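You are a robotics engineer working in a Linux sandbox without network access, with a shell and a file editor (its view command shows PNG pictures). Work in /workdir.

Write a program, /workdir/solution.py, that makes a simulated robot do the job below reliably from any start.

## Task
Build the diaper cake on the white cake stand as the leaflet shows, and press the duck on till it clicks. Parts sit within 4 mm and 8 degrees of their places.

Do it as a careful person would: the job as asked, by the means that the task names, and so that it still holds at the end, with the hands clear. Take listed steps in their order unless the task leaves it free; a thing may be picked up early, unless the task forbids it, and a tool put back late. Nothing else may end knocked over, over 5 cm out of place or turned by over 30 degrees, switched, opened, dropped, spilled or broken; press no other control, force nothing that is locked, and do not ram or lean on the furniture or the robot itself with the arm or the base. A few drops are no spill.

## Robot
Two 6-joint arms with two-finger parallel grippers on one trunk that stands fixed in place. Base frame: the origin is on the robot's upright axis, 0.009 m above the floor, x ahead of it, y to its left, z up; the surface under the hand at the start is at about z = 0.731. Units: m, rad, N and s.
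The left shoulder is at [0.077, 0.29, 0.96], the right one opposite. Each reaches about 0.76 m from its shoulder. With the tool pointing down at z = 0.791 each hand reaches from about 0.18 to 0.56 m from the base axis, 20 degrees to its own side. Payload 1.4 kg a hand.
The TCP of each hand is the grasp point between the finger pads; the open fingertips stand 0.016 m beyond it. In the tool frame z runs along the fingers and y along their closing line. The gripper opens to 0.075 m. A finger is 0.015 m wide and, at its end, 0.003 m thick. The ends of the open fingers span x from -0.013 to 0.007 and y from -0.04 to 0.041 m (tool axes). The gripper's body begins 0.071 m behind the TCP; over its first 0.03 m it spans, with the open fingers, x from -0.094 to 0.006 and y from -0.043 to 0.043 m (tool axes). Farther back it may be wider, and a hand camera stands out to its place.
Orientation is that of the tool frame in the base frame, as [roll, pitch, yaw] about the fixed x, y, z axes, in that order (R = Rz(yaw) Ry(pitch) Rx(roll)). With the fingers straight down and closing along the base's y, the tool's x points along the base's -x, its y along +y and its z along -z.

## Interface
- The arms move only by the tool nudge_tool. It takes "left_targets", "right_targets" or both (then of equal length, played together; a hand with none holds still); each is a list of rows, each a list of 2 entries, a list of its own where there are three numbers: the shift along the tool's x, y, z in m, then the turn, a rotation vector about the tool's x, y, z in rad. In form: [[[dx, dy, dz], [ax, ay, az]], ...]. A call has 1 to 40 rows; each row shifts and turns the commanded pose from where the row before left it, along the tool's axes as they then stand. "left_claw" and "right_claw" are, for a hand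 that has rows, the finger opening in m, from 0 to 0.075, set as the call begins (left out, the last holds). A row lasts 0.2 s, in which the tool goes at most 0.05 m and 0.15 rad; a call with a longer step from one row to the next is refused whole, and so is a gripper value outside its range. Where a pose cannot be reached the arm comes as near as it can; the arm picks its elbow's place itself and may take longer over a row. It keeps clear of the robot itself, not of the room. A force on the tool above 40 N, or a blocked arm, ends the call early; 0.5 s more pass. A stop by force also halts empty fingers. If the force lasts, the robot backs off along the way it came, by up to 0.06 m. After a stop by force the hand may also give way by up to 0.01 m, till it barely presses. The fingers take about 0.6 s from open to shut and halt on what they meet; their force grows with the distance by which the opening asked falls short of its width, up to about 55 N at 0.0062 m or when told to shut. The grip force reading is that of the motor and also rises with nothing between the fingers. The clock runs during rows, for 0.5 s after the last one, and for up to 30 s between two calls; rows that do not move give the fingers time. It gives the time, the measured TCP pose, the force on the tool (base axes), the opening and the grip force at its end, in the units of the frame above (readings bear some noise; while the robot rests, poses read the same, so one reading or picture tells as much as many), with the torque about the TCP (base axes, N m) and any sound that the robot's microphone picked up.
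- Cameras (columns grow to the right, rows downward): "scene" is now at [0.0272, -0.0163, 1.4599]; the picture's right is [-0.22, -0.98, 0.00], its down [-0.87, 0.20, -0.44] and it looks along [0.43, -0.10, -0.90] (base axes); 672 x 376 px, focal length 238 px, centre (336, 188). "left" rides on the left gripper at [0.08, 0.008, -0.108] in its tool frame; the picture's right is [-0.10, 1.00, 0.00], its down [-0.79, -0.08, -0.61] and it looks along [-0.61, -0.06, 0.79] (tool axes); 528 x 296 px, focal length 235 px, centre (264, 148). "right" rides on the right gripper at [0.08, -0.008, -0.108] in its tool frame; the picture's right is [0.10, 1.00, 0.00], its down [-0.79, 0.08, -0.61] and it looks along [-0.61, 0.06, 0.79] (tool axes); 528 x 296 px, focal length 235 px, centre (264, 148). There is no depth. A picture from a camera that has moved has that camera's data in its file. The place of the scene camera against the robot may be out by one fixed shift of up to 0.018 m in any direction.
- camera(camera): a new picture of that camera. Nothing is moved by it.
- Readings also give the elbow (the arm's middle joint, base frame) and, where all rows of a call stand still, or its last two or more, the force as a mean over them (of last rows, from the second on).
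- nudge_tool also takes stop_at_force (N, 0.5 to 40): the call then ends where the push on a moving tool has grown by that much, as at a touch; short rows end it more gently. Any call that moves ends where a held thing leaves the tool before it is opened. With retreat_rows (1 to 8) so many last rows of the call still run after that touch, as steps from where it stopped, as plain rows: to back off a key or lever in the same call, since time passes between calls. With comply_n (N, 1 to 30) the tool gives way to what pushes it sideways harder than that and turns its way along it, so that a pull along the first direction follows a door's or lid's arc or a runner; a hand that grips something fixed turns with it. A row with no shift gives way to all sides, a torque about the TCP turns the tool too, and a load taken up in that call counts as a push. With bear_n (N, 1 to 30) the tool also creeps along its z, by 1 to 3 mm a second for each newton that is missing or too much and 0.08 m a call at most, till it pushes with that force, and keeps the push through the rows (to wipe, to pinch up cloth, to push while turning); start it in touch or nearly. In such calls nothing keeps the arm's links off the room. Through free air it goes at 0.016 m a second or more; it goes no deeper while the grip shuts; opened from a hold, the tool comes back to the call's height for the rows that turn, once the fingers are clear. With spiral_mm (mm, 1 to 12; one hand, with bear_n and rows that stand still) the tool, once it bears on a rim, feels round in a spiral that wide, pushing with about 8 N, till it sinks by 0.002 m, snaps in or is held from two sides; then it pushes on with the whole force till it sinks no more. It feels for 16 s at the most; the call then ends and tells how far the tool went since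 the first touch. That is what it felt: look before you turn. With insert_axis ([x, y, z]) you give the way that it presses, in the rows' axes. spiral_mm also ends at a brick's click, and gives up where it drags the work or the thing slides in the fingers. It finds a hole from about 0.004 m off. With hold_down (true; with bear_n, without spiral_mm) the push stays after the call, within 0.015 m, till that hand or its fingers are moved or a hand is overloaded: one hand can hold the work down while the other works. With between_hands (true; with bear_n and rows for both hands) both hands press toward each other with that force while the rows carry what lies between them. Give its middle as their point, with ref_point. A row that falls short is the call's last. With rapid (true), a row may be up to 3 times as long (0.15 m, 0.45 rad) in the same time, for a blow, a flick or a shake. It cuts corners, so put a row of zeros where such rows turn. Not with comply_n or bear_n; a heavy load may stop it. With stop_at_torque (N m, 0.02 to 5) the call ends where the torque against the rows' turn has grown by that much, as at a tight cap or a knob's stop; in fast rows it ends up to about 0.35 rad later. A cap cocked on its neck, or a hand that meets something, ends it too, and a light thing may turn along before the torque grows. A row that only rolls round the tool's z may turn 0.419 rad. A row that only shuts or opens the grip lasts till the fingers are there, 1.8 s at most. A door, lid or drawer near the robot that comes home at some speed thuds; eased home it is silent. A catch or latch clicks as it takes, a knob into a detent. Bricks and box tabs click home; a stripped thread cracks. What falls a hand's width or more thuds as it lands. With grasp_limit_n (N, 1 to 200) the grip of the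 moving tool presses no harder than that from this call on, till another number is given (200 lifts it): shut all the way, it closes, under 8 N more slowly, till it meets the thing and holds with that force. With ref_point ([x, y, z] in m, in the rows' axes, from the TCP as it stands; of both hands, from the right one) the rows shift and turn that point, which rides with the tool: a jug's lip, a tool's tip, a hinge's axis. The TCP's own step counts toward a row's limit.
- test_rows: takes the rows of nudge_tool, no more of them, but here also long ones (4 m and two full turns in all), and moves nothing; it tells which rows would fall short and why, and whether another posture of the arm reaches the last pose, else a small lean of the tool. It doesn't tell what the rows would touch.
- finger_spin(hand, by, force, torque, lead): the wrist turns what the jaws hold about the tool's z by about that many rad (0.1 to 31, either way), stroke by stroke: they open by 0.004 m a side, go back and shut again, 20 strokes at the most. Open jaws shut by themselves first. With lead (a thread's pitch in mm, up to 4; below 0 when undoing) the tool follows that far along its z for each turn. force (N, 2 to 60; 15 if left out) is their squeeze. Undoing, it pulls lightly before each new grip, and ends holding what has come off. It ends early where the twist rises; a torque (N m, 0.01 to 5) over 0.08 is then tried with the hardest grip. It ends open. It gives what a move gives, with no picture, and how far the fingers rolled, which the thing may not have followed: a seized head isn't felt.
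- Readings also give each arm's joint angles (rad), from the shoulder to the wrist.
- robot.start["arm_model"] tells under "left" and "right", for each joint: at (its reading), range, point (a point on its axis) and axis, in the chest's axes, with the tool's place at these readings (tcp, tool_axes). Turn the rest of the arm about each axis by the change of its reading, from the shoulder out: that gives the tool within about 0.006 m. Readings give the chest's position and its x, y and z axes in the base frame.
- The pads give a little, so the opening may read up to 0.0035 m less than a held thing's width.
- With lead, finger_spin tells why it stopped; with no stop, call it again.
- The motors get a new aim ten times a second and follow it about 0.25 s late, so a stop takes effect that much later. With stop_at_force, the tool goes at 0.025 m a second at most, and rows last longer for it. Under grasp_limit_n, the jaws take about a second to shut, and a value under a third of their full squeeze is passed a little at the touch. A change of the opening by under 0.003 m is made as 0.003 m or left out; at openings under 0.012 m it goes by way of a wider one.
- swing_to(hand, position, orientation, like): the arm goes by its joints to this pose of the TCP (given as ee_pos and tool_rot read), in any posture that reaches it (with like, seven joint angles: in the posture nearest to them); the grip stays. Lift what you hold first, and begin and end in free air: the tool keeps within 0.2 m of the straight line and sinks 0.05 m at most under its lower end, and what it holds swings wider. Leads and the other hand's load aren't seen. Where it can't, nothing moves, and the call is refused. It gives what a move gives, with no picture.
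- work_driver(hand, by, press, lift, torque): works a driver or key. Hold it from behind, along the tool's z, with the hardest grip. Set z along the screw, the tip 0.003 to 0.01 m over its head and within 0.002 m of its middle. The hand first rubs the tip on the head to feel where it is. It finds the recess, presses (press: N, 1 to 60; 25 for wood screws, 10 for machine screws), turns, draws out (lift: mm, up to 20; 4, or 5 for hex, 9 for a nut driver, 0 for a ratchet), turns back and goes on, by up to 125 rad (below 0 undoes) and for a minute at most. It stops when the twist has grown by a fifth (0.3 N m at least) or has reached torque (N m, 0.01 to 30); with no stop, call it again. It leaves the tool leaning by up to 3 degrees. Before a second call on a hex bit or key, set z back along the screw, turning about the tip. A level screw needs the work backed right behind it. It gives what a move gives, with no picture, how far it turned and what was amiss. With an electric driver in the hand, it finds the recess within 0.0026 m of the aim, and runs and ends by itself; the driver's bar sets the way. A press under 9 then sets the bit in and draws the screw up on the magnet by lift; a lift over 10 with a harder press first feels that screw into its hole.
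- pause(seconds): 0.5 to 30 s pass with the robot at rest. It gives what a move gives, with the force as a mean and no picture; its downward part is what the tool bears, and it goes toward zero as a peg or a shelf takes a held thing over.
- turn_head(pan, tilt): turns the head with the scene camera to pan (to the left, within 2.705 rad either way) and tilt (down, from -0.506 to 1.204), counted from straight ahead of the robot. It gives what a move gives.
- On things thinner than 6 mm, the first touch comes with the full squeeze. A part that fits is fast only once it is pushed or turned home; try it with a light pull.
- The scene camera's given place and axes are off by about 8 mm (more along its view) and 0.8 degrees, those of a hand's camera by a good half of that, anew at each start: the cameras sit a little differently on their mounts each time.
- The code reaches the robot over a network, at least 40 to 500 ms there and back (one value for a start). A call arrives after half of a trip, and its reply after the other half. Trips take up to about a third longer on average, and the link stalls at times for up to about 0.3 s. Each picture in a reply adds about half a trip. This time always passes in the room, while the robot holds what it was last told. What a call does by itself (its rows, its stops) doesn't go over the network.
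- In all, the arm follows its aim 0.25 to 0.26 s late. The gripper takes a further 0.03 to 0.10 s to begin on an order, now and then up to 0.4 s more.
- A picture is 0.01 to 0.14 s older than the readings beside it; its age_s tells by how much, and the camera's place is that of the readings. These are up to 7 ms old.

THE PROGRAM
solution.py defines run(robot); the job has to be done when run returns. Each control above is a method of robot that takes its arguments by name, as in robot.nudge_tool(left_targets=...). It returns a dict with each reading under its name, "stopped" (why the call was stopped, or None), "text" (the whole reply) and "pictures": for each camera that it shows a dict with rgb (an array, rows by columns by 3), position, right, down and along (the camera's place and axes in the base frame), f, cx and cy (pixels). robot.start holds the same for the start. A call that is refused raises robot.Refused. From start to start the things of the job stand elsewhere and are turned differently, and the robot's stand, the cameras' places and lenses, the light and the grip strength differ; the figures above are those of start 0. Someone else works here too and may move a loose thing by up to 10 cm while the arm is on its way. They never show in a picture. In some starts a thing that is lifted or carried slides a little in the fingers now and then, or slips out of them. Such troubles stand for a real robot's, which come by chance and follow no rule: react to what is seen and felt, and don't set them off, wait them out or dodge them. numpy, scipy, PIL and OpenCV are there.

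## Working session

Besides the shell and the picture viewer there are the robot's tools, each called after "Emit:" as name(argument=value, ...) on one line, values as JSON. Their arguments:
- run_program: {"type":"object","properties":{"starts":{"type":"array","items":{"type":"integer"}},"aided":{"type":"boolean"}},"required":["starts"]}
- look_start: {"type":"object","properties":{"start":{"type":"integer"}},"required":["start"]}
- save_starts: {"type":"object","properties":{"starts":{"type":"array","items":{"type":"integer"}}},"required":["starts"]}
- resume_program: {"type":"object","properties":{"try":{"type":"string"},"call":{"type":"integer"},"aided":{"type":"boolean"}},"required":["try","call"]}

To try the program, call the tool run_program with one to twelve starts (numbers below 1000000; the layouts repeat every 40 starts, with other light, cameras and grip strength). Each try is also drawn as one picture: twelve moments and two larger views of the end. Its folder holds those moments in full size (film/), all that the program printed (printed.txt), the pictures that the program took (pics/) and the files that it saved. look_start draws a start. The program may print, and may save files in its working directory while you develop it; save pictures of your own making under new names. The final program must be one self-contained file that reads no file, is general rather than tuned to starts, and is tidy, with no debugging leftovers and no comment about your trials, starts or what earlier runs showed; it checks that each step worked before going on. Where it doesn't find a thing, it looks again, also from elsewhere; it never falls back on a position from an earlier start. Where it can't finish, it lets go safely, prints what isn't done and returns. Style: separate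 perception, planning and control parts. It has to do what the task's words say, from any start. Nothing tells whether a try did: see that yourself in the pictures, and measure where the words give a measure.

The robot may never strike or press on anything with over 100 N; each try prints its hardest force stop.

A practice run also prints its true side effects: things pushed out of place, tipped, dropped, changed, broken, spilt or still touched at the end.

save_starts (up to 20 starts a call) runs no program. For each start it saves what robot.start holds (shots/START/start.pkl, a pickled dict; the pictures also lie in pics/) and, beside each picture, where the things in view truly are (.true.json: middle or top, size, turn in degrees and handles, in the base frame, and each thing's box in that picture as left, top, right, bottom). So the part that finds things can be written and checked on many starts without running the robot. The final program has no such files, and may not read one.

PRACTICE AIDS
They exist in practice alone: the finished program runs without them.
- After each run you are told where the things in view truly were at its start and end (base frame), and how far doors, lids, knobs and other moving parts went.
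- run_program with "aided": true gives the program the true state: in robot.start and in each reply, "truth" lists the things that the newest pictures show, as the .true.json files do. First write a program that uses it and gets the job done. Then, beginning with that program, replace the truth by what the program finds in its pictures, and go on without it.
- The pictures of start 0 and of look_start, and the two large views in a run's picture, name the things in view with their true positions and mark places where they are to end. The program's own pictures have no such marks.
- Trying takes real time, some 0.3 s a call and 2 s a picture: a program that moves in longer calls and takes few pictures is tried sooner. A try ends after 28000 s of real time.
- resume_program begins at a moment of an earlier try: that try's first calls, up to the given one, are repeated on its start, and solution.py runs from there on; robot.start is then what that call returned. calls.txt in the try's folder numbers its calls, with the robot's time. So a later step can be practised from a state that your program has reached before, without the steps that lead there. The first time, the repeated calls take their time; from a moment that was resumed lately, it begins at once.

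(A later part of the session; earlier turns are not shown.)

```bash
cd /workdir && cat src/p2_world.py
```

```text
def templates(kind, usual):
    """For each usual way, or each other way, in which the kind rests on the table: its pose there,
    the yaws to try (counted from the line of sight), groups of points with the colour that they
    show, and groups of points just outside it."""
    whole, near = round_angles(16), np.pi + np.linspace(-1, 1, 7)
    if kind is STAND:
        inside = [(circle(.09, PLATE_TOP, whole[2:-1]), WHITE), (circle(.05, DISC_TOP, near), WHITE),
                  (grid([0], [-.014, 0, .014], [.025, .045]), WOOD)]
        return [(np.eye(4), [0], inside, np.split(circle(.114, PLATE_TOP / 2, whole), 2))]
    if kind in RINGS:
        radius = kind.tubes[-1][1]
        inside = [(np.vstack([circle(radius, z, near) for z in (.016, .03)]), BLUE),
                  (circle(radius - .003, .035, near + np.pi), WHITE)]
        outside = np.vstack([circle(kind.radius + .01, 0, near), circle(radius + .012, kind.height, near + np.pi)])
        return [(np.eye(4), [0], inside, [outside, circle(kind.radius + .01, .01, whole[[4, 5, 11, 12]])])]
    if kind is DUCK:
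        inside = [(grid([-.015, 0, .015], [0], [.031]), YELLOW), (grid([.008, .016], [0], [.054]), YELLOW)]
        profile = np.array([[x, 0, z] for x, z in ((.025, .002), (-.025, .002), (0, -.016), (.042, .03),
                                                   (-.044, .025), (-.016, .064), (.014, .078))])
        if not usual:
            return [(np.eye(4), round_angles(24), inside, np.split(circle(.045, .03, whole), 2))]
        inside.append((grid([-.006, 0, .006], [0], [.004]), BLUE))
        return [(rest, round_angles(24), inside, [profile, profile]) for rest in (DUCK_LYING, mirrored(DUCK_LYING))]
    colour = kind.tubes[0][4]
    upright = (np.eye(4), [0], [(np.vstack([circle(.018, z, near[1::2]) for z in (.01, .022)]), colour),
                                (np.vstack([grid([0], [-.013, .013], [.066, .08]), [[.013, 0, .083]]]), colour)],
               [np.vstack([grid([0], [y], [0, .03, .06, .08]), [[.02, y * .7, .085], [.03, 0, .085]]])
                for y in (-.028, .028)] + [circle(.03, 0, near[::3])])
    lying = (ROLL_LYING, np.arange(-90, 90, 15) * DEG,
             [(grid([0], [-.012, .012], [z, z + .022]), colour) for z in (.008, .055)],
             [grid([0], [y], [.01, .042, .075]) for y in (-.036, .036)]
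             + [grid([0], [-.014, .014], [z]) for z in (-.024, .109)])
    return [upright if usual else lying]


def detect(view, kind, usual, spots, known):
    """The best (score, pose) of a part of this kind on the table near these spots, with the
    pixels of the known shapes left out."""
    usable = (view.hidden == 0) & ~covered(view, known)

    def likeness(poses, points, colour, unseen):
        row, column = view.index(view.project(carry(poses, points)))
        return np.where(usable[row, column], view.colours[row, column, colour], unseen).mean(1)

    def scores(places, rest, inside, outside):
        poses = shift(places[:, X], places[:, Y]) @ turn(Z, heading(places[:, :2] - view.eye[:2]) + places[:, 2]) @ rest
        return np.prod([likeness(poses, points, colour, .25) for points, colour in inside]
                       + [(.25 + .75 * likeness(poses, points, WOOD, .7)
                           - .25 * likeness(poses, points, inside[0][1], 0)).clip(0) ** .5 for points in outside], 0), poses

    def explained(candidate):
        """How much of its colours a candidate accounts for, less what it wrongly covers."""
        in_sight, area, matching, _ = presence(view, (kind, candidate[1]), known)
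        return area * in_sight * (matching - .5)

    candidates = [(0.0, np.eye(4))]
    for rest, yaws, inside, outside in templates(kind, usual):
        if len(yaws) > 1:
            row, column = view.index(view.project(np.c_[spots, np.full(len(spots), ROLL_RADIUS)]))
            spots = spots[usable[row, column] & (view.colours[row, column, inside[0][1]] > .5)]
        if len(spots):
            places = np.c_[np.repeat(spots, len(yaws), 0), np.tile(yaws, len(spots))]
            places = places[np.argsort(-scores(places, rest, inside, outside)[0])[:30]]
            fine = np.linspace(-.004, .004, 5)
            total, poses = scores((places[:, None] + grid(fine, fine, [0])).reshape(-1, 3), rest, inside, outside)
            for top in total.reshape(-1, 25).argmax(1) + 25 * np.arange(len(places)):
                alike = (abs(total - total[top]) <= .07 * total[top]) & (length((poses - poses[top]).reshape(-1, 16)) < .01)
                candidates.append((total[top], shift(*poses[alike, :3, 3].mean(0) - poses[top, :3, 3]) @ poses[top]))
    score, pose = max(candidates, key=lambda candidate: candidate[0])
    rivals = [each for each in candidates if each[0] >= .55 * score and length((each[1] - pose)[:3, 3]) < .08]
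    return score, max(rivals, key=explained)[1] if len(yaws) > 1 else pose


def covered(view, shapes):
    """Which pixels the shapes cover, each taken as its convex pieces."""
    mask = np.zeros(view.hidden.shape, np.uint8)
    for kind, pose in shapes:
        clouds = [np.vstack([circle(outer, z, round_angles(24)) for z in (bottom, top)])
                  for _, outer, bottom, top, _ in kind.tubes]
        ball = grid(*[[-1, -.35, .35, 1]] * 3)
        clouds += [carry(frame, ball / length(ball)[:, None] * half) for frame, half, _ in kind.eggs]
        for cloud in clouds:
            if view.depth(carry(pose, cloud)).min() > .02:
                cv2.fillConvexPoly(mask, cv2.convexHull(np.rint(view.project(carry(pose, cloud))).astype(np.int32)), 1)
    return cv2.dilate(mask, np.ones((3, 3), np.uint8)) > 0


class Room:
    """The table and all that is not a part, as the scene camera sees them."""
    CELL = 0.01
    LOW, HIGH = np.array([-.2, -1, 0]), np.array([1.1, 1, .7])
    CLUTTER_HEIGHT = 0.28

    def __init__(self, view):
        self.view = view
        self.wood = cv2.morphologyEx((view.colours[..., WOOD] > .6).astype(np.uint8), cv2.MORPH_OPEN, np.ones((3, 3)))
        _, labels, stats, _ = cv2.connectedComponentsWithStats(self.wood)
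        large = (labels > 0) & (stats[labels, cv2.CC_STAT_AREA] > 1500)
        hull = cv2.fillConvexPoly(np.zeros_like(self.wood), cv2.convexHull(np.argwhere(large)[:, ::-1].astype(np.int32)), 1)
        self.axes = [np.arange(low, high, self.CELL) for low, high in zip(self.LOW, self.HIGH)]
        self.floor = grid(*self.axes[:2], [0]).reshape(len(self.axes[X]), -1, 3)
        self.table = hull[view.index(view.project(self.floor))] > 0
        self.table &= (abs(view.project(self.floor) - view.centre) < view.centre).all(-1)
        self.spots = self.floor[self.table][:, :2]
        self.field = self.free = None

    def map_clutter(self, shapes):
        """Takes whatever on the table is neither wood nor a part to be as tall as the view allows."""
        view = self.view
        strange = (self.wood == 0) & (view.hidden == 0) & ~ndimage.binary_dilation(covered(view, shapes), iterations=2)
        strange = ndimage.binary_closing(ndimage.binary_opening(strange, np.ones((5, 5))), np.ones((9, 9)))
        cells = grid(*self.axes).reshape(self.floor.shape[:2] + (-1, 3))
        solid = np.logical_and.accumulate(strange[view.index(view.project(cells))], 2)
        x, y, z = np.moveaxis(cells, -1, 0)
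        solid &= self.table[..., None] & (z < self.CLUTTER_HEIGHT)
        solid |= (x < .145) & (abs(y) < .47) & (z < .89 - TABLE_HEIGHT)  # the robot's shelf
        solid |= np.hypot(x + .02, y) < .1  # its mast
        self.field = ndimage.distance_transform_edt(~solid, self.CELL).astype(np.float32) - self.CELL / 2
        seen = view.shows(view.project(self.floor))
        self.free = ndimage.distance_transform_edt(self.table & seen & ~solid[..., 0], self.CELL)[self.table]

    def distance(self, points):
        cell = np.clip(np.rint((points - self.LOW) / self.CELL).astype(int), 0, np.array(self.field.shape) - 1)
        return self.field[cell[..., X], cell[..., Y], cell[..., Z]]


class World:
    """What is known about the arms and the parts, and the looking that keeps it up to date."""

    def __init__(self, robot):
        self.robot, self.belief = robot, Belief()
        self.arms = {side: ArmModel(self.belief, side) for side in SIDES}
        self.head_slot = self.belief.new_slot(all_ways(.012, .012))
        self.belief.loosen([self.head_slot] + [arm.shoulder_slot for arm in self.arms.values()], [0, 0, .007, 0, 0, 0])
        self.inventory = [Part(self.belief, kind) for kind in KINDS for _ in range(kind.count)]
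        self.stand, self.room = self.inventory[0], None
        self.read(robot.start)
        for side, arm in self.arms.items():
            tool = arm.nominal_shoulder @ link_frames(arm.joints)[6]
            arm.mount = inverse(tool) @ View(robot.start['pictures'][side]).pose

    def read(self, reply):
        for side, arm in self.arms.items():
            tool = make_pose(reply[side + '_ee_pos'], Rotation.from_euler('xyz', reply[side + '_tool_rot']))
            joints = solve_joints(inverse(arm.nominal_shoulder) @ shift(z=-TABLE_HEIGHT) @ tool)
            self.belief.loosen([arm.offset_slot], .0008 * np.sqrt(abs(joints - arm.joints)))
            arm.joints, arm.gap = joints, reply[side + '_finger_gap']

    @property
    def parts(self):
        return [part for part in self.inventory if part.anchor is not None]

    @property
    def missing(self):
        return [part for part in self.inventory if part.anchor is None]

    def of(self, kind):
        return [part for part in self.parts if part.kind is kind]

    def shapes(self, without=()):
        return [(part.kind, part.pose) for part in self.parts if part not in without]

    def camera(self, view):
        """The true pose of the view's camera, and how the belief moves it."""
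        if view.name in self.arms:
            arm = self.arms[view.name]
            return arm.tool @ arm.mount, arm.effect()
        pose = displaced(view.told_pose, self.belief.mean[self.head_slot])
        return pose, self.belief.effect(self.head_slot, pose[:3, 3])

    def picture(self, name):
        view = View(self.robot.camera(camera=name)['pictures'][name], name)
        view.pose = self.camera(view)[0]
        view.hide([piece + [0, 0, 0, .0003 if arm.side == name else .002 if arm.calibrated else .012]
                   for arm in self.arms.values() for piece in arm.pieces()[:3 if arm.side == name else None]])
        return view

    def fit(self, view, limit=18):
        return fit_outlines(self.belief, view, lambda: self.camera(view), self.parts, limit)

    def gone(self, view):
        """The parts in whose place the view shows bare table."""
        shapes = self.shapes()
        signs = [presence(view, shape, shapes) for shape in shapes]
        return [part for part, (in_sight, _, _, bare) in zip(self.parts, signs)
                if in_sight > .25 and bare > .38 and part.holder is None]

    def adopt(self, part, pose):
        part.put(pose)
        part.loosen(2.5 * part.doubt)

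    def bears_out(self, view, part, pose):
        """Whether a close view shows the whole outline of the part near this pose."""
        before = self.belief.state
        self.adopt(part, pose)
        edges, share = self.fit(view, 10)[part]
        self.belief.state = before
        view.pose = self.camera(view)[0]
        part.lose()
        return view.name != 'scene' and edges > 30 and share > .65

    def search(self, view):
        """Forgets the parts that are gone from their places, and looks for all that are missing.
        Returns the spots that deserve a closer look, the likeliest first."""
        for part in self.gone(view):
            part.lose()
        hunches = []
        for usual, tries in ((True, 1), (True, 2), (False, 3)):
            for part in [part for part in self.missing if usual or part.kind in ROLLS + (DUCK,)]:
                rejected = []
                for _ in range(tries):
                    score, pose = detect(view, part.kind, usual, self.room.spots, self.shapes() + rejected)
                    if usual and score > .55 or score > .25 and self.bears_out(view, part, pose):
                        self.adopt(part, pose)
                        break
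                    rejected.append((part.kind, pose))
                    hunches.append((score, part, pose[:2] @ [0, 0, part.kind.height / 2, 1]))
        if self.parts:
            self.fit(view, 3 if view.name == 'scene' else 10)
        self.room.map_clutter(self.shapes())
        spots = []
        for score, part, spot in sorted(hunches, key=lambda hunch: -hunch[0]):
            if score > .1 and part in self.missing and all(length(spot - other) > .06 for other in spots):
                spots.append(spot)
        return spots

    def survey(self):
        """Takes stock of the table with the scene camera. The arms should be out of its way."""
        view = self.picture('scene')
        self.room = Room(view)
        return self.search(view)

    def loosen_cake(self, whole, each=0.0):
        """Allows for the stand having slid with all that is on it, and for its rolls having shifted."""
        seated = [part for part in self.parts if part.seat]
        self.belief.loosen([part.slot for part in [self.stand] + seated], on_table(whole))
        for part in seated:
            part.loosen(on_table(each))

    def look(self, name, suspect=None, doubt=None):
        """Corrects the belief by a new picture. The suspect part may have been moved or have slid in
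        the fingers; that is believed if the picture then fits clearly better."""
        view = self.picture(name)
        if name in self.arms and not self.arms[name].calibrated:
            turning, cov = self.arms[name].effect()[3:], self.belief.cov
            gain = cov @ turning.T @ np.linalg.inv(turning @ cov @ turning.T + np.eye(3) * .01 ** 2)
            self.belief.mean += gain @ view.pose[:3, :3] @ rough_turn(view, self.shapes())
            self.arms[name].calibrated = True
        before = self.belief.state
        view.support = self.fit(view)
        for scale, limit in ((1, 36), (2.5, 70)):
            if suspect and view.support[suspect][1] < .85 / scale ** .4:
                best, self.belief.state = self.belief.state, before
                suspect.loosen(scale * (suspect.doubt if doubt is None else doubt))
                support = self.fit(view, limit)
                if support[suspect][0] >= 15 and support[suspect][1] > max(view.support[suspect][1] + .15, .45):
                    view.support = support
                else:
                    self.belief.state = best
        view.pose = self.camera(view)[0]
        return view
```

```bash
cd /workdir && cat src/p3_plan.py
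```

```text
# ======================================================================================
# Planning: clearances, paths, viewpoints, grasps and the order of moves
# ======================================================================================

TURNS = round_angles(36)  # the ways round in which grasps and set-downs are tried
TRAVEL_MARGIN = 0.022
TRAVEL_FLOOR = 0.088  # no loose thing on the table is taller


def park_joints(side):
    return np.array([1.05 * SIDES[side], -.4, 1.9, 1.1, 0, 0])


def part_balls(kind):
    """A carried part as balls in its own frame."""
    if kind in RINGS:
        rim = np.vstack([circle(kind.radius - .006, z, round_angles(24)) for z in (.008, .036)])
        floor = np.vstack([circle(radius, .008, round_angles(12)) for radius in (.02, .038)])
        centres = np.vstack([rim, floor])
        return np.c_[centres, np.full(len(centres), .01)]
    if kind is DUCK:
        return np.array([[0, 0, .011, .016], [0, 0, .038, .033]])
    return ball_row((0, 0, .017), (0, 0, .068), .023, 4)


class Space:
    """The room that one arm has, as things stand."""

    def __init__(self, world, model, without=(), with_other_arm=False, with_load=False):
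        self.model, self.room = model, world.room
        self.shapes = [(part.kind, part.pose) for part in world.parts
                       if part not in without and part.holder is not model]
        self.other = np.zeros((0, 4))
        if with_other_arm:
            self.other = coarse_balls(next(arm for arm in world.arms.values() if arm is not model))
        self.load = [np.c_[carry(part.local, balls[:, :3]), balls[:, 3]] for part in world.parts
                     if with_load and part.holder is model for balls in [part_balls(part.kind)]]

    def balls(self, joints, gap):
        hand = np.vstack(hand_pieces(self.model.gap if gap is None else gap))
        hand[:, 3] += np.interp(hand[:, Z], (-.07, -.005), (.003, 0))  # less sure away from the tips
        groups = [(6, np.vstack([hand] + self.load))] + list(LINK_BALLS.items())
        frames = self.model.frames(joints).astype(np.float32)
        return (np.hstack([carry(frames[:, i], balls[:, :3].astype(np.float32)) for i, balls in groups]),
                np.concatenate([balls[:, 3] for _, balls in groups]).astype(np.float32))

    def clearance(self, joints, gap=None, floor=0.0, enough=0.04):
        """The least distance between the arm and anything else, for each row of joint angles."""
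        if len(joints) > 1500:
            return np.concatenate([self.clearance(half, gap, floor, enough) for half in np.array_split(joints, 2)])
        centres, radii = self.balls(joints, gap)
        least = np.minimum((np.minimum(centres[..., Z] - floor, self.room.distance(centres) - .004) - radii).min(1), enough)
        low, high = (centres - radii[:, None]).min(1), (centres + radii[:, None]).max(1)
        for kind, pose in self.shapes:
            corners = carry(pose, grid([-1, 1], [-1, 1], [0, 1]) * [kind.radius, kind.radius, kind.height])
            near = np.flatnonzero((np.maximum(corners.min(0) - high, low - corners.max(0)) < least[:, None]).all(1))
            if len(near):
                local = carry(inverse(pose).astype(np.float32), centres[near])
                least[near] = np.minimum(least[near], (kind.distance(local) - radii).min(1))
        for ball in self.other.astype(np.float32):
            near = np.flatnonzero((np.maximum(ball[:3] - high, low - ball[:3]) < least[:, None] + ball[3]).all(1))
            if len(near):
                least[near] = np.minimum(least[near], (length(centres[near] - ball[:3]) - radii).min(1) - ball[3])
        return np.where(joint_room(joints) > -.04, least, -1)

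    def way_out(self, joints):
        """Short straight moves from a tight place to where the arm can travel."""
        steps = np.vstack([[0, 0, .03], circle(.018, .026, round_angles(8)), circle(.022, .004, round_angles(8))])
        path = [joints]
        for _ in range(8):
            here, above_floor = (self.clearance(path[-1][None], floor=floor)[0] for floor in (0, TRAVEL_FLOOR))
            if above_floor >= TRAVEL_MARGIN:
                break
            ends = self.model.solve(shift(*steps.T) @ self.model.frames(path[-1])[6])
            middles, clear = self.clearance((ends + path[-1]) / 2), self.clearance(ends)
            safe = (joint_room(ends) > 0) & (np.minimum(middles, clear) > min(here - .0007, .012))
            if not safe.any():
                break
            gain = clear + 2 * self.clearance(ends, floor=TRAVEL_FLOOR) + .3 * steps[:, Z]
            path.append(ends[np.where(safe, gain, -9).argmax()])
        return path

    def path(self, goal):
        """Corners of a free path from where the arm is to the goal, or None."""
        if self.clearance(goal[None])[0] < -.002:
            return None
        first, last = self.way_out(self.model.joints), self.way_out(goal)
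        ends = np.array([first[-1], last[-1]])
        floor = min(TRAVEL_FLOOR, min(self.clearance(ends, floor=1.0)) + 1.0 - TRAVEL_MARGIN)
        margin = min(TRAVEL_MARGIN, min(self.clearance(ends, floor=floor))) - .003
        if margin < .002:
            return None

        def free(a, b):
            count = int(abs(a - b) @ [.6, .6, .45, .3, .2, .1] / .02) + 2
            return self.clearance(np.linspace(a, b, count), floor=floor, enough=.03).min() >= margin

        if free(*ends):
            return first[1:] + last[::-1]
        random = np.random.default_rng(0)
        mix = random.dirichlet([1, 1, .6], 240) @ np.vstack([ends, np.r_[ends[:, 0].mean(), -.3, 1.4, 1, 0, 0]])
        nodes = mix + random.normal(size=mix.shape) * random.uniform(.05, .45, (len(mix), 1))
        nodes = np.vstack([ends, nodes[(joint_room(nodes) > .05) & (self.clearance(nodes, floor=floor) > .03)]])
        costs = length((nodes[:, None] - nodes) * [1, 1, .8, .5, .4, .25]) + .1
        costs[0, 1] = costs[1, 0] = 0
        checked = set()
        for _ in range(400):
            before = csgraph.dijkstra(costs, indices=1, return_predecessors=True)[1]
            if before[0] < 0:
                break
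            route = [0]
            while route[-1] != 1:
                route.append(before[route[-1]])
            for a, b in zip(route, route[1:]):
                if (a, b) not in checked and not free(nodes[a], nodes[b]):
                    costs[a, b] = costs[b, a] = 0
                    break
                checked.add((a, b))
            else:
                return first[1:] + list(nodes[route[1:-1]]) + last[::-1]
        return None

    def rate(self, tools, gap, tightest=0.001):
        """The cost of passing through the tool poses along the first axis; infinite if it can't be."""
        joints = self.model.solve(tools)
        room = joint_room(joints).min(0)
        able = room > .015
        clear = np.full(room.shape, -1.0)
        clear[able] = 0.012
        for stage in joints[::-1]:
            if able.any():
                clear[able] = np.minimum(clear[able], self.clearance(stage[able], gap, enough=.012))
                able &= clear > tightest
        cost = (2 * np.exp(-np.maximum(room, 0) / .12) + 4 * np.exp(-np.maximum(clear - tightest, 0) / .003)
                + .12 * np.sum(joints[-1][..., 4:] ** 2, -1)
                + sum(3 * np.exp(-(length(joints[-1] - setback) / .3) ** 2) for setback in self.model.setbacks))
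        return np.where(able, cost, np.inf)


def coarse_balls(model, joints=None):
    """An arm as a few large balls in the world."""
    frames = model.frames(model.joints if joints is None else joints)
    hand = np.array([[-.01, -.03, -.01, .034], [-.01, .03, -.01, .034], [-.02, 0, -.065, .07],
                     [-.06, 0, -.08, .062], [.07, 0, -.118, .036], [-.044, 0, -.165, .055]])
    return np.vstack([np.c_[carry(frames[i], balls[:, :3]), balls[:, 3] + .012]
                      for i, balls in [(6, hand)] + list(LINK_BALLS.items())])


def viewpoints(world, model, target, side=None, height=50 * DEG, distance=0.24, worker=None):
    """Joint angles, best first, from which the hand camera sees the target point.
    side is the wanted compass direction from the target; worker, balls to see past and keep off."""
    target = np.asarray(target)
    compass, slope, far, aside, over = grid(round_angles(24), np.arange(15, 90, 12) * DEG, np.arange(.17, .5, .05),
                                            [-.4, 0, .4], [.1, .3]).T
    eyes = target + circle(far * np.cos(slope), far * np.sin(slope), compass)
    level = np.arctan2(-model.mount[X, Z], model.mount[Z, Z])
    tools = (shift(*eyes.T) @ pointing(compass + np.pi + aside / np.maximum(np.cos(slope), .3), np.pi / 2 - slope + over - level)
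             @ shift(*-model.mount[:3, 3]))
    joints = model.solve(tools)
    cost = (((slope - height) / .4) ** 2 + (np.log(far / distance) / .35) ** 2 + abs(aside) * np.where(over < .2, 8, 2.5)
            + np.exp(-joint_room(joints) / .15) + .12 * length(joints - model.joints))
    if side is not None:
        cost += (wrap(compass - side) / .5) ** 2
    order = np.flatnonzero(joint_room(joints) > .04)
    order = order[np.argsort(cost[order])]
    space = Space(world, model, with_load=True)
    if worker is not None:
        space.other = worker
        sights = target + (eyes[order] - target)[:, None] * np.linspace(.45, 1, 6)[:, None]
        order = order[(length(sights[:, :, None] - worker[:, :3]) > worker[:, 3] - .01).all((1, 2))]
    for batch in np.array_split(order, len(order) // 100 + 1):
        yield from joints[batch][space.clearance(joints[batch], WIDE_OPEN, TRAVEL_FLOOR) > .03]


def bite(pitch, depth):
    """Tool pose, from the top of an upright thing, with the fingertips that far down it and centred."""
    corners = np.array([[.0072, 0, -.055], [.0072, 0, .014], [.0045, 0, .016], [-.009, 0, .0134], [-.057, 0, -.044]])
    rim = carry(pointing(0, pitch), np.vstack([np.linspace(a, b, 80) for a, b in zip(corners, corners[1:])]))
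    height = -depth - rim[:, Z].min()
    sunk = rim[rim[:, Z] + height < 0, X]
    return shift(-(sunk.min() + sunk.max()) / 2, 0, height) @ pointing(0, pitch)


def pinch(pitch):
    """Tool pose that has the middle of the pads at the origin."""
    return pointing(0, pitch) @ shift(.003, 0, -.007)


class Grip:
    """The grasps of a kind of part: tool poses in its frame and their costs, by family and way round."""

    def __init__(self, families, ways, width, opening, force, held):
        self.tools = turn(Z, TURNS) @ np.array([tool for tool, _ in families])[:, None]
        self.costs = np.array([cost for _, cost in families])[:, None] + np.where(ways, 0, np.inf)
        self.width, self.opening, self.force = width, opening, force
        self.held = held  # the least and the most that the opening reads with the part held


def make_grip(kind):
    if kind in ROLLS:
        families = [(shift(z=kind.height) @ tool, cost + .6 * pitch ** 2) for pitch in np.array([0, 15, 30, 45, 57, 68]) * DEG
                    for tool, cost in ((shift(z=-.013) @ pinch(pitch), 0), (bite(pitch, .013), 1))]
        return Grip(families, TURNS >= 0, 2 * ROLL_RADIUS, .068, 15, (.025, .047))
    if kind in RINGS:
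        families = [(shift(kind.tubes[-1][0] - .0014, 0, kind.height - .013) @ turn(Z, way) @ pinch(pitch), pitch ** 2)
                    for pitch in np.array([0, 15, 30, 42, 52, 60]) * DEG for way in (-90 * DEG, 90 * DEG)]
        return Grip(families, abs(wrap(TURNS - BOW)) * kind.radius > .045, .005, .03, 25, (.001, .014))
    # The duck is held by chest and rump, with the finger's edge just under its tail.
    under_tail = {-150: .001, -135: .002, -120: .001, -105: 0, -90: 0, -75: 0, -60: .001, 70: -.011, 80: -.0095, 90: -.008,
                  100: -.0065, 110: -.0055, 120: -.005, 130: -.0045, 140: -.0045, 150: -.004, 160: -.004}
    families = [(shift(z=.03) @ turn(Z, -90 * DEG) @ pointing(0, pitch * DEG) @ shift(-contact, 0, -.0065),
                 (abs(contact + .003) / .0065) ** 4) for pitch, contact in under_tail.items()]
    # Held by head and socket, it can only be turned round on the table.
    families += [(inverse(DUCK_LYING) @ shift(.008, -.001, .016) @ turn(Z, way) @ pinch(pitch), 2)
                 for pitch in np.array([0, 20, 35, 42, 48]) * DEG for way in np.array([-5, 10, 25, 175, 190, 205]) * DEG]
    return Grip(families + [(mirrored(tool), cost) for tool, cost in families], TURNS == 0, .066, WIDE_OPEN, 20, (.03, .072))


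def resting(part):
    """How a part is set down on the table."""
    if part.kind is not DUCK:
        return np.eye(4)
    left_side_up = (-part.local[Z, Y] if part.holder else part.pose[Z, Y]) > -.2
    return DUCK_LYING if left_side_up else mirrored(DUCK_LYING)


GRIPS = {kind: make_grip(kind) for kind in KINDS if kind is not STAND}
SET_DOWN_COST = 6
ALLOWED_SHIFT, ALLOWED_TURN = 0.004, 8 * DEG
CLICK_TRAVEL = 0.0037  # how far above home the duck rests until it is pressed
DROPS = (0.001, 0.004, 0.008, 0.015)  # how far above its seat a roll may be let go where the fingers lack room


class Seat:
    """A place for a part, on the table or in the stand's frame, and the way into it."""

    def __init__(self, kind, pose, approach=(0, 0, .04), hover=0.012, stand=None, precision=0.004):
        self.kind, self.local, self.stand = kind, pose, stand
        self.approach, self.hover, self.precision = np.array(approach), hover, precision

    @property
    def pose(self):
        return self.local if self.stand is None else self.stand.pose @ self.local

    def misfit(self, part):
        """How far the part is from here, as a share of what the task allows."""
        off = inverse(self.pose) @ part.pose
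        angle = np.arccos(min(off[Z, Z], 1)) if self.kind in ROLLS else length(rotation_vector(off))
        middle = np.array([[0, 0, self.kind.height / 2]])
        return max(length(carry(off, middle) - middle)[0] / ALLOWED_SHIFT, angle / ALLOWED_TURN)

    def rate(self, space, tools, tightest=0.001):
        """The cost of setting a part down here with these tool poses in its frame, by height of release."""
        drops = DROPS if self.kind in ROLLS and self.stand else DROPS[:1]
        gap, hover = GRIPS[self.kind].width + .006, np.array([0, 0, self.hover])
        way_in = [shift(*offset) @ self.pose @ tools for offset in (self.approach, (self.approach + hover) / 2, hover, hover / 2)]
        above = space.rate(np.array(way_in if self.stand else way_in[:1]), gap, tightest)
        costs = np.full((len(drops),) + above.shape, np.inf)
        able = np.isfinite(above)
        for cost, drop in zip(costs, drops):
            down = space.rate((shift(z=drop) @ self.pose @ tools[able])[None], gap, tightest)
            cost[able] = np.maximum(above[able], down) + 300 * (drop - DROPS[0])
        return costs

    def grasp_costs(self, space):
        """The cost of setting a part down here, for each of its kind's grasps."""
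        costs = self.rate(space, GRIPS[self.kind].tools).min(0)
        return np.broadcast_to(costs.min(1, keepdims=True), costs.shape) if self.kind in ROLLS else costs


def cake_seats(stand, phase):
    """The leaflet's places, step by step, with the whole cake turned by phase on the round stand."""
    def on_axis(kind, z, hover):
        return [Seat(kind, shift(z=z) @ turn(Z, phase), (0, 0, PEG_TOP + .022 - z), hover, stand, .0006)]

    def in_ring(kind, z, radius, first):
        return [Seat(kind, shift(*circle(radius, z, angle)), circle(.02, .06, angle), .053, stand, .001)
                for angle in phase + first + round_angles(kind.count)]

    tier = DISC_TOP + ROLL_HEIGHT
    return {BAND: on_axis(BAND, PLATE_TOP, .016), DIAPER: in_ring(DIAPER, DISC_TOP, .0502, 90 * DEG),
            TIER: on_axis(TIER, tier, PEG_TOP + .005 - tier), TERRY: in_ring(TERRY, tier + TIER_FLOOR, .031, 45 * DEG),
            DUCK: on_axis(DUCK, DOWEL_TOP + CLICK_TRAVEL, PEG_TOP + .005 - DOWEL_TOP - CLICK_TRAVEL)}


def ring_order(world, seats):
    """The cost and the best order of the free seats of a ring of rolls: neighbours hinder the fingers."""
    kind, count, foot = seats[0].kind, len(seats), shift(*seats[0].stand.pose[:3, 3])
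    wall = (BAND, foot @ shift(z=PLATE_TOP)) if kind is DIAPER else (TIER, foot @ shift(z=DISC_TOP + ROLL_HEIGHT))
    loose = np.array([part.middle for part in world.of(kind) if not part.seat] or [world.stand.middle])
    free = [i for i in range(count) if all(part.seat is not seats[i] for part in world.parts)]

    @functools.lru_cache(None)
    def cost(i, neighbours):
        costs = []
        for model in world.arms.values():
            space = Space(world, model)
            space.shapes = [(STAND, foot), wall] + [(kind, seats[j].pose) for j in neighbours]
            beyond = np.mean(length(loose - model.shoulder[:3, 3]) > .68)
            costs.append((seats[i].grasp_costs(space) + GRIPS[kind].costs).min() + SET_DOWN_COST * beyond ** 3)
        return min(costs + [100])

    def total(order):
        return sum(cost(i, tuple(j % count for j in (i - 1, i + 1) if j % count not in order[n:]))
                   for n, i in enumerate(order))

    return min((total(order), order) for order in itertools.permutations(free))


def pre_grasp(tools):
    """Where the open hand waits and looks before it goes to these grasps."""
    return shift(z=.04) @ tools @ shift(z=-.018)


def opening_for(part):
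    grip = GRIPS[part.kind]
    return min(grip.opening, grip.width + .009) if part.seat else grip.opening


BLADE = np.array([.0072, 0, -.002])  # the point on the shut fingers' edge that presses the duck
PRESSES = (shift(-.0115, 0, .0456) @ turn(Z, np.add.outer([-90, 90], np.arange(-20, 21, 10)).ravel() * DEG)
           @ pointing(0, np.array([[84], [90], [96]]) * DEG) @ shift(*-BLADE)).reshape(-1, 4, 4)


def plan_press(world, pose):
    """The cost, the arm and the tool pose in the duck's frame for pressing on the duck's back."""
    tools = pose @ PRESSES
    costs = np.array([Space(world, model, without=world.of(DUCK)).rate(np.array([shift(z=.035) @ tools, tools]), 0, .002)
                      for model in world.arms.values()]) + 10 * PRESSES[:, X, Z] ** 2 + 30 * PRESSES[:, Z, Z] ** 2
    arm, best = np.unravel_index(costs.argmin(), costs.shape)
    return costs.min(), list(world.arms)[arm], PRESSES[best]


class Transfers:
    """The ways to bring a part to a seat, if need be by setting it down and taking it anew."""

    def __init__(self, world, part, without=()):
        self.world, self.part, self.grip = world, part, GRIPS[part.kind]
        self.spaces = [Space(world, model, without=[part, *without]) for model in world.arms.values()]
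        tools = part.pose @ self.grip.tools
        self.take = np.array([space.rate(np.array([pre_grasp(tools), tools]), opening_for(part), .0015)
                              for space in self.spaces]) + self.grip.costs + 20 * tools[..., Z, Y] ** 2

    def free_spots(self):
        """Places on the table, spread over the arms' easy reach, with room for the part."""
        room, kind = self.world.room, self.part.kind
        clear = room.free - .01
        for other, pose in self.spaces[0].shapes:
            middle = (pose @ shift(z=other.height / 2))[:2, 3]
            clear = np.minimum(clear, length(room.spots - middle) - (other.radius if pose[Z, Z] > .9 else other.size))
        spots, clear = room.spots[clear > kind.radius + .025], clear[clear > kind.radius + .025]
        chosen = [] if self.part.seat or self.part.holder else [self.part.middle[:2]]
        for wish in grid([.27, .38, .49], [0, -.12, .12, -.25, .25, -.4, .4]) if len(spots) else []:
            spot = spots[np.argmin(length(spots - wish) - 2 * np.minimum(clear - kind.radius, .07))]
            if all(length(spot - other) > .05 for other in chosen):
                chosen.append(spot)
        return chosen

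    def stops(self):
        """Seats on the table, and what each grasp of each arm costs there."""
        kind, rest, seats, costs = self.part.kind, resting(self.part), [], []
        for spot in self.free_spots():
            flat = Seat(kind, shift(*spot))
            tools = turn(Z, TURNS) @ rest @ self.grip.tools[:, :1]
            table = np.array([np.maximum(flat.rate(space, tools)[0],
                                         space.rate(flat.pose @ np.array([pre_grasp(tools), tools]), self.grip.opening, .003))
                              for space in self.spaces])
            for k, yaw in enumerate([0] if kind in ROLLS else TURNS):
                seats.append(Seat(kind, flat.pose @ turn(Z, yaw) @ rest))
                costs.append(table.min(-1, keepdims=True) if kind in ROLLS else np.roll(table, -k, -1))
        return seats, np.array(costs)

    def plan(self, seat, directly=False):
        """The whole cost of the best way to the seat, and its first move: arm, grasp and seat."""
        leave = np.array([seat.grasp_costs(space) for space in self.spaces])
        targets = np.full(leave.shape, seat)
        if not directly and (self.take + leave).min() > self.take.min() + leave.min() + SET_DOWN_COST:
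            seats, stops = self.stops
            for _ in range(3 if seats else 0):
                onward = stops + (stops + self.grip.costs + leave).min((1, 2, 3), keepdims=True) + SET_DOWN_COST
                targets = np.where(onward.min(0) < leave, np.array(seats)[onward.argmin(0)], targets)
                leave = np.minimum(leave, onward.min(0))
        best = np.unravel_index((self.take + leave).argmin(), leave.shape)
        return (self.take + leave)[best], self.spaces[best[0]].model.side, self.grip.tools[best[1:]], targets[best]
```

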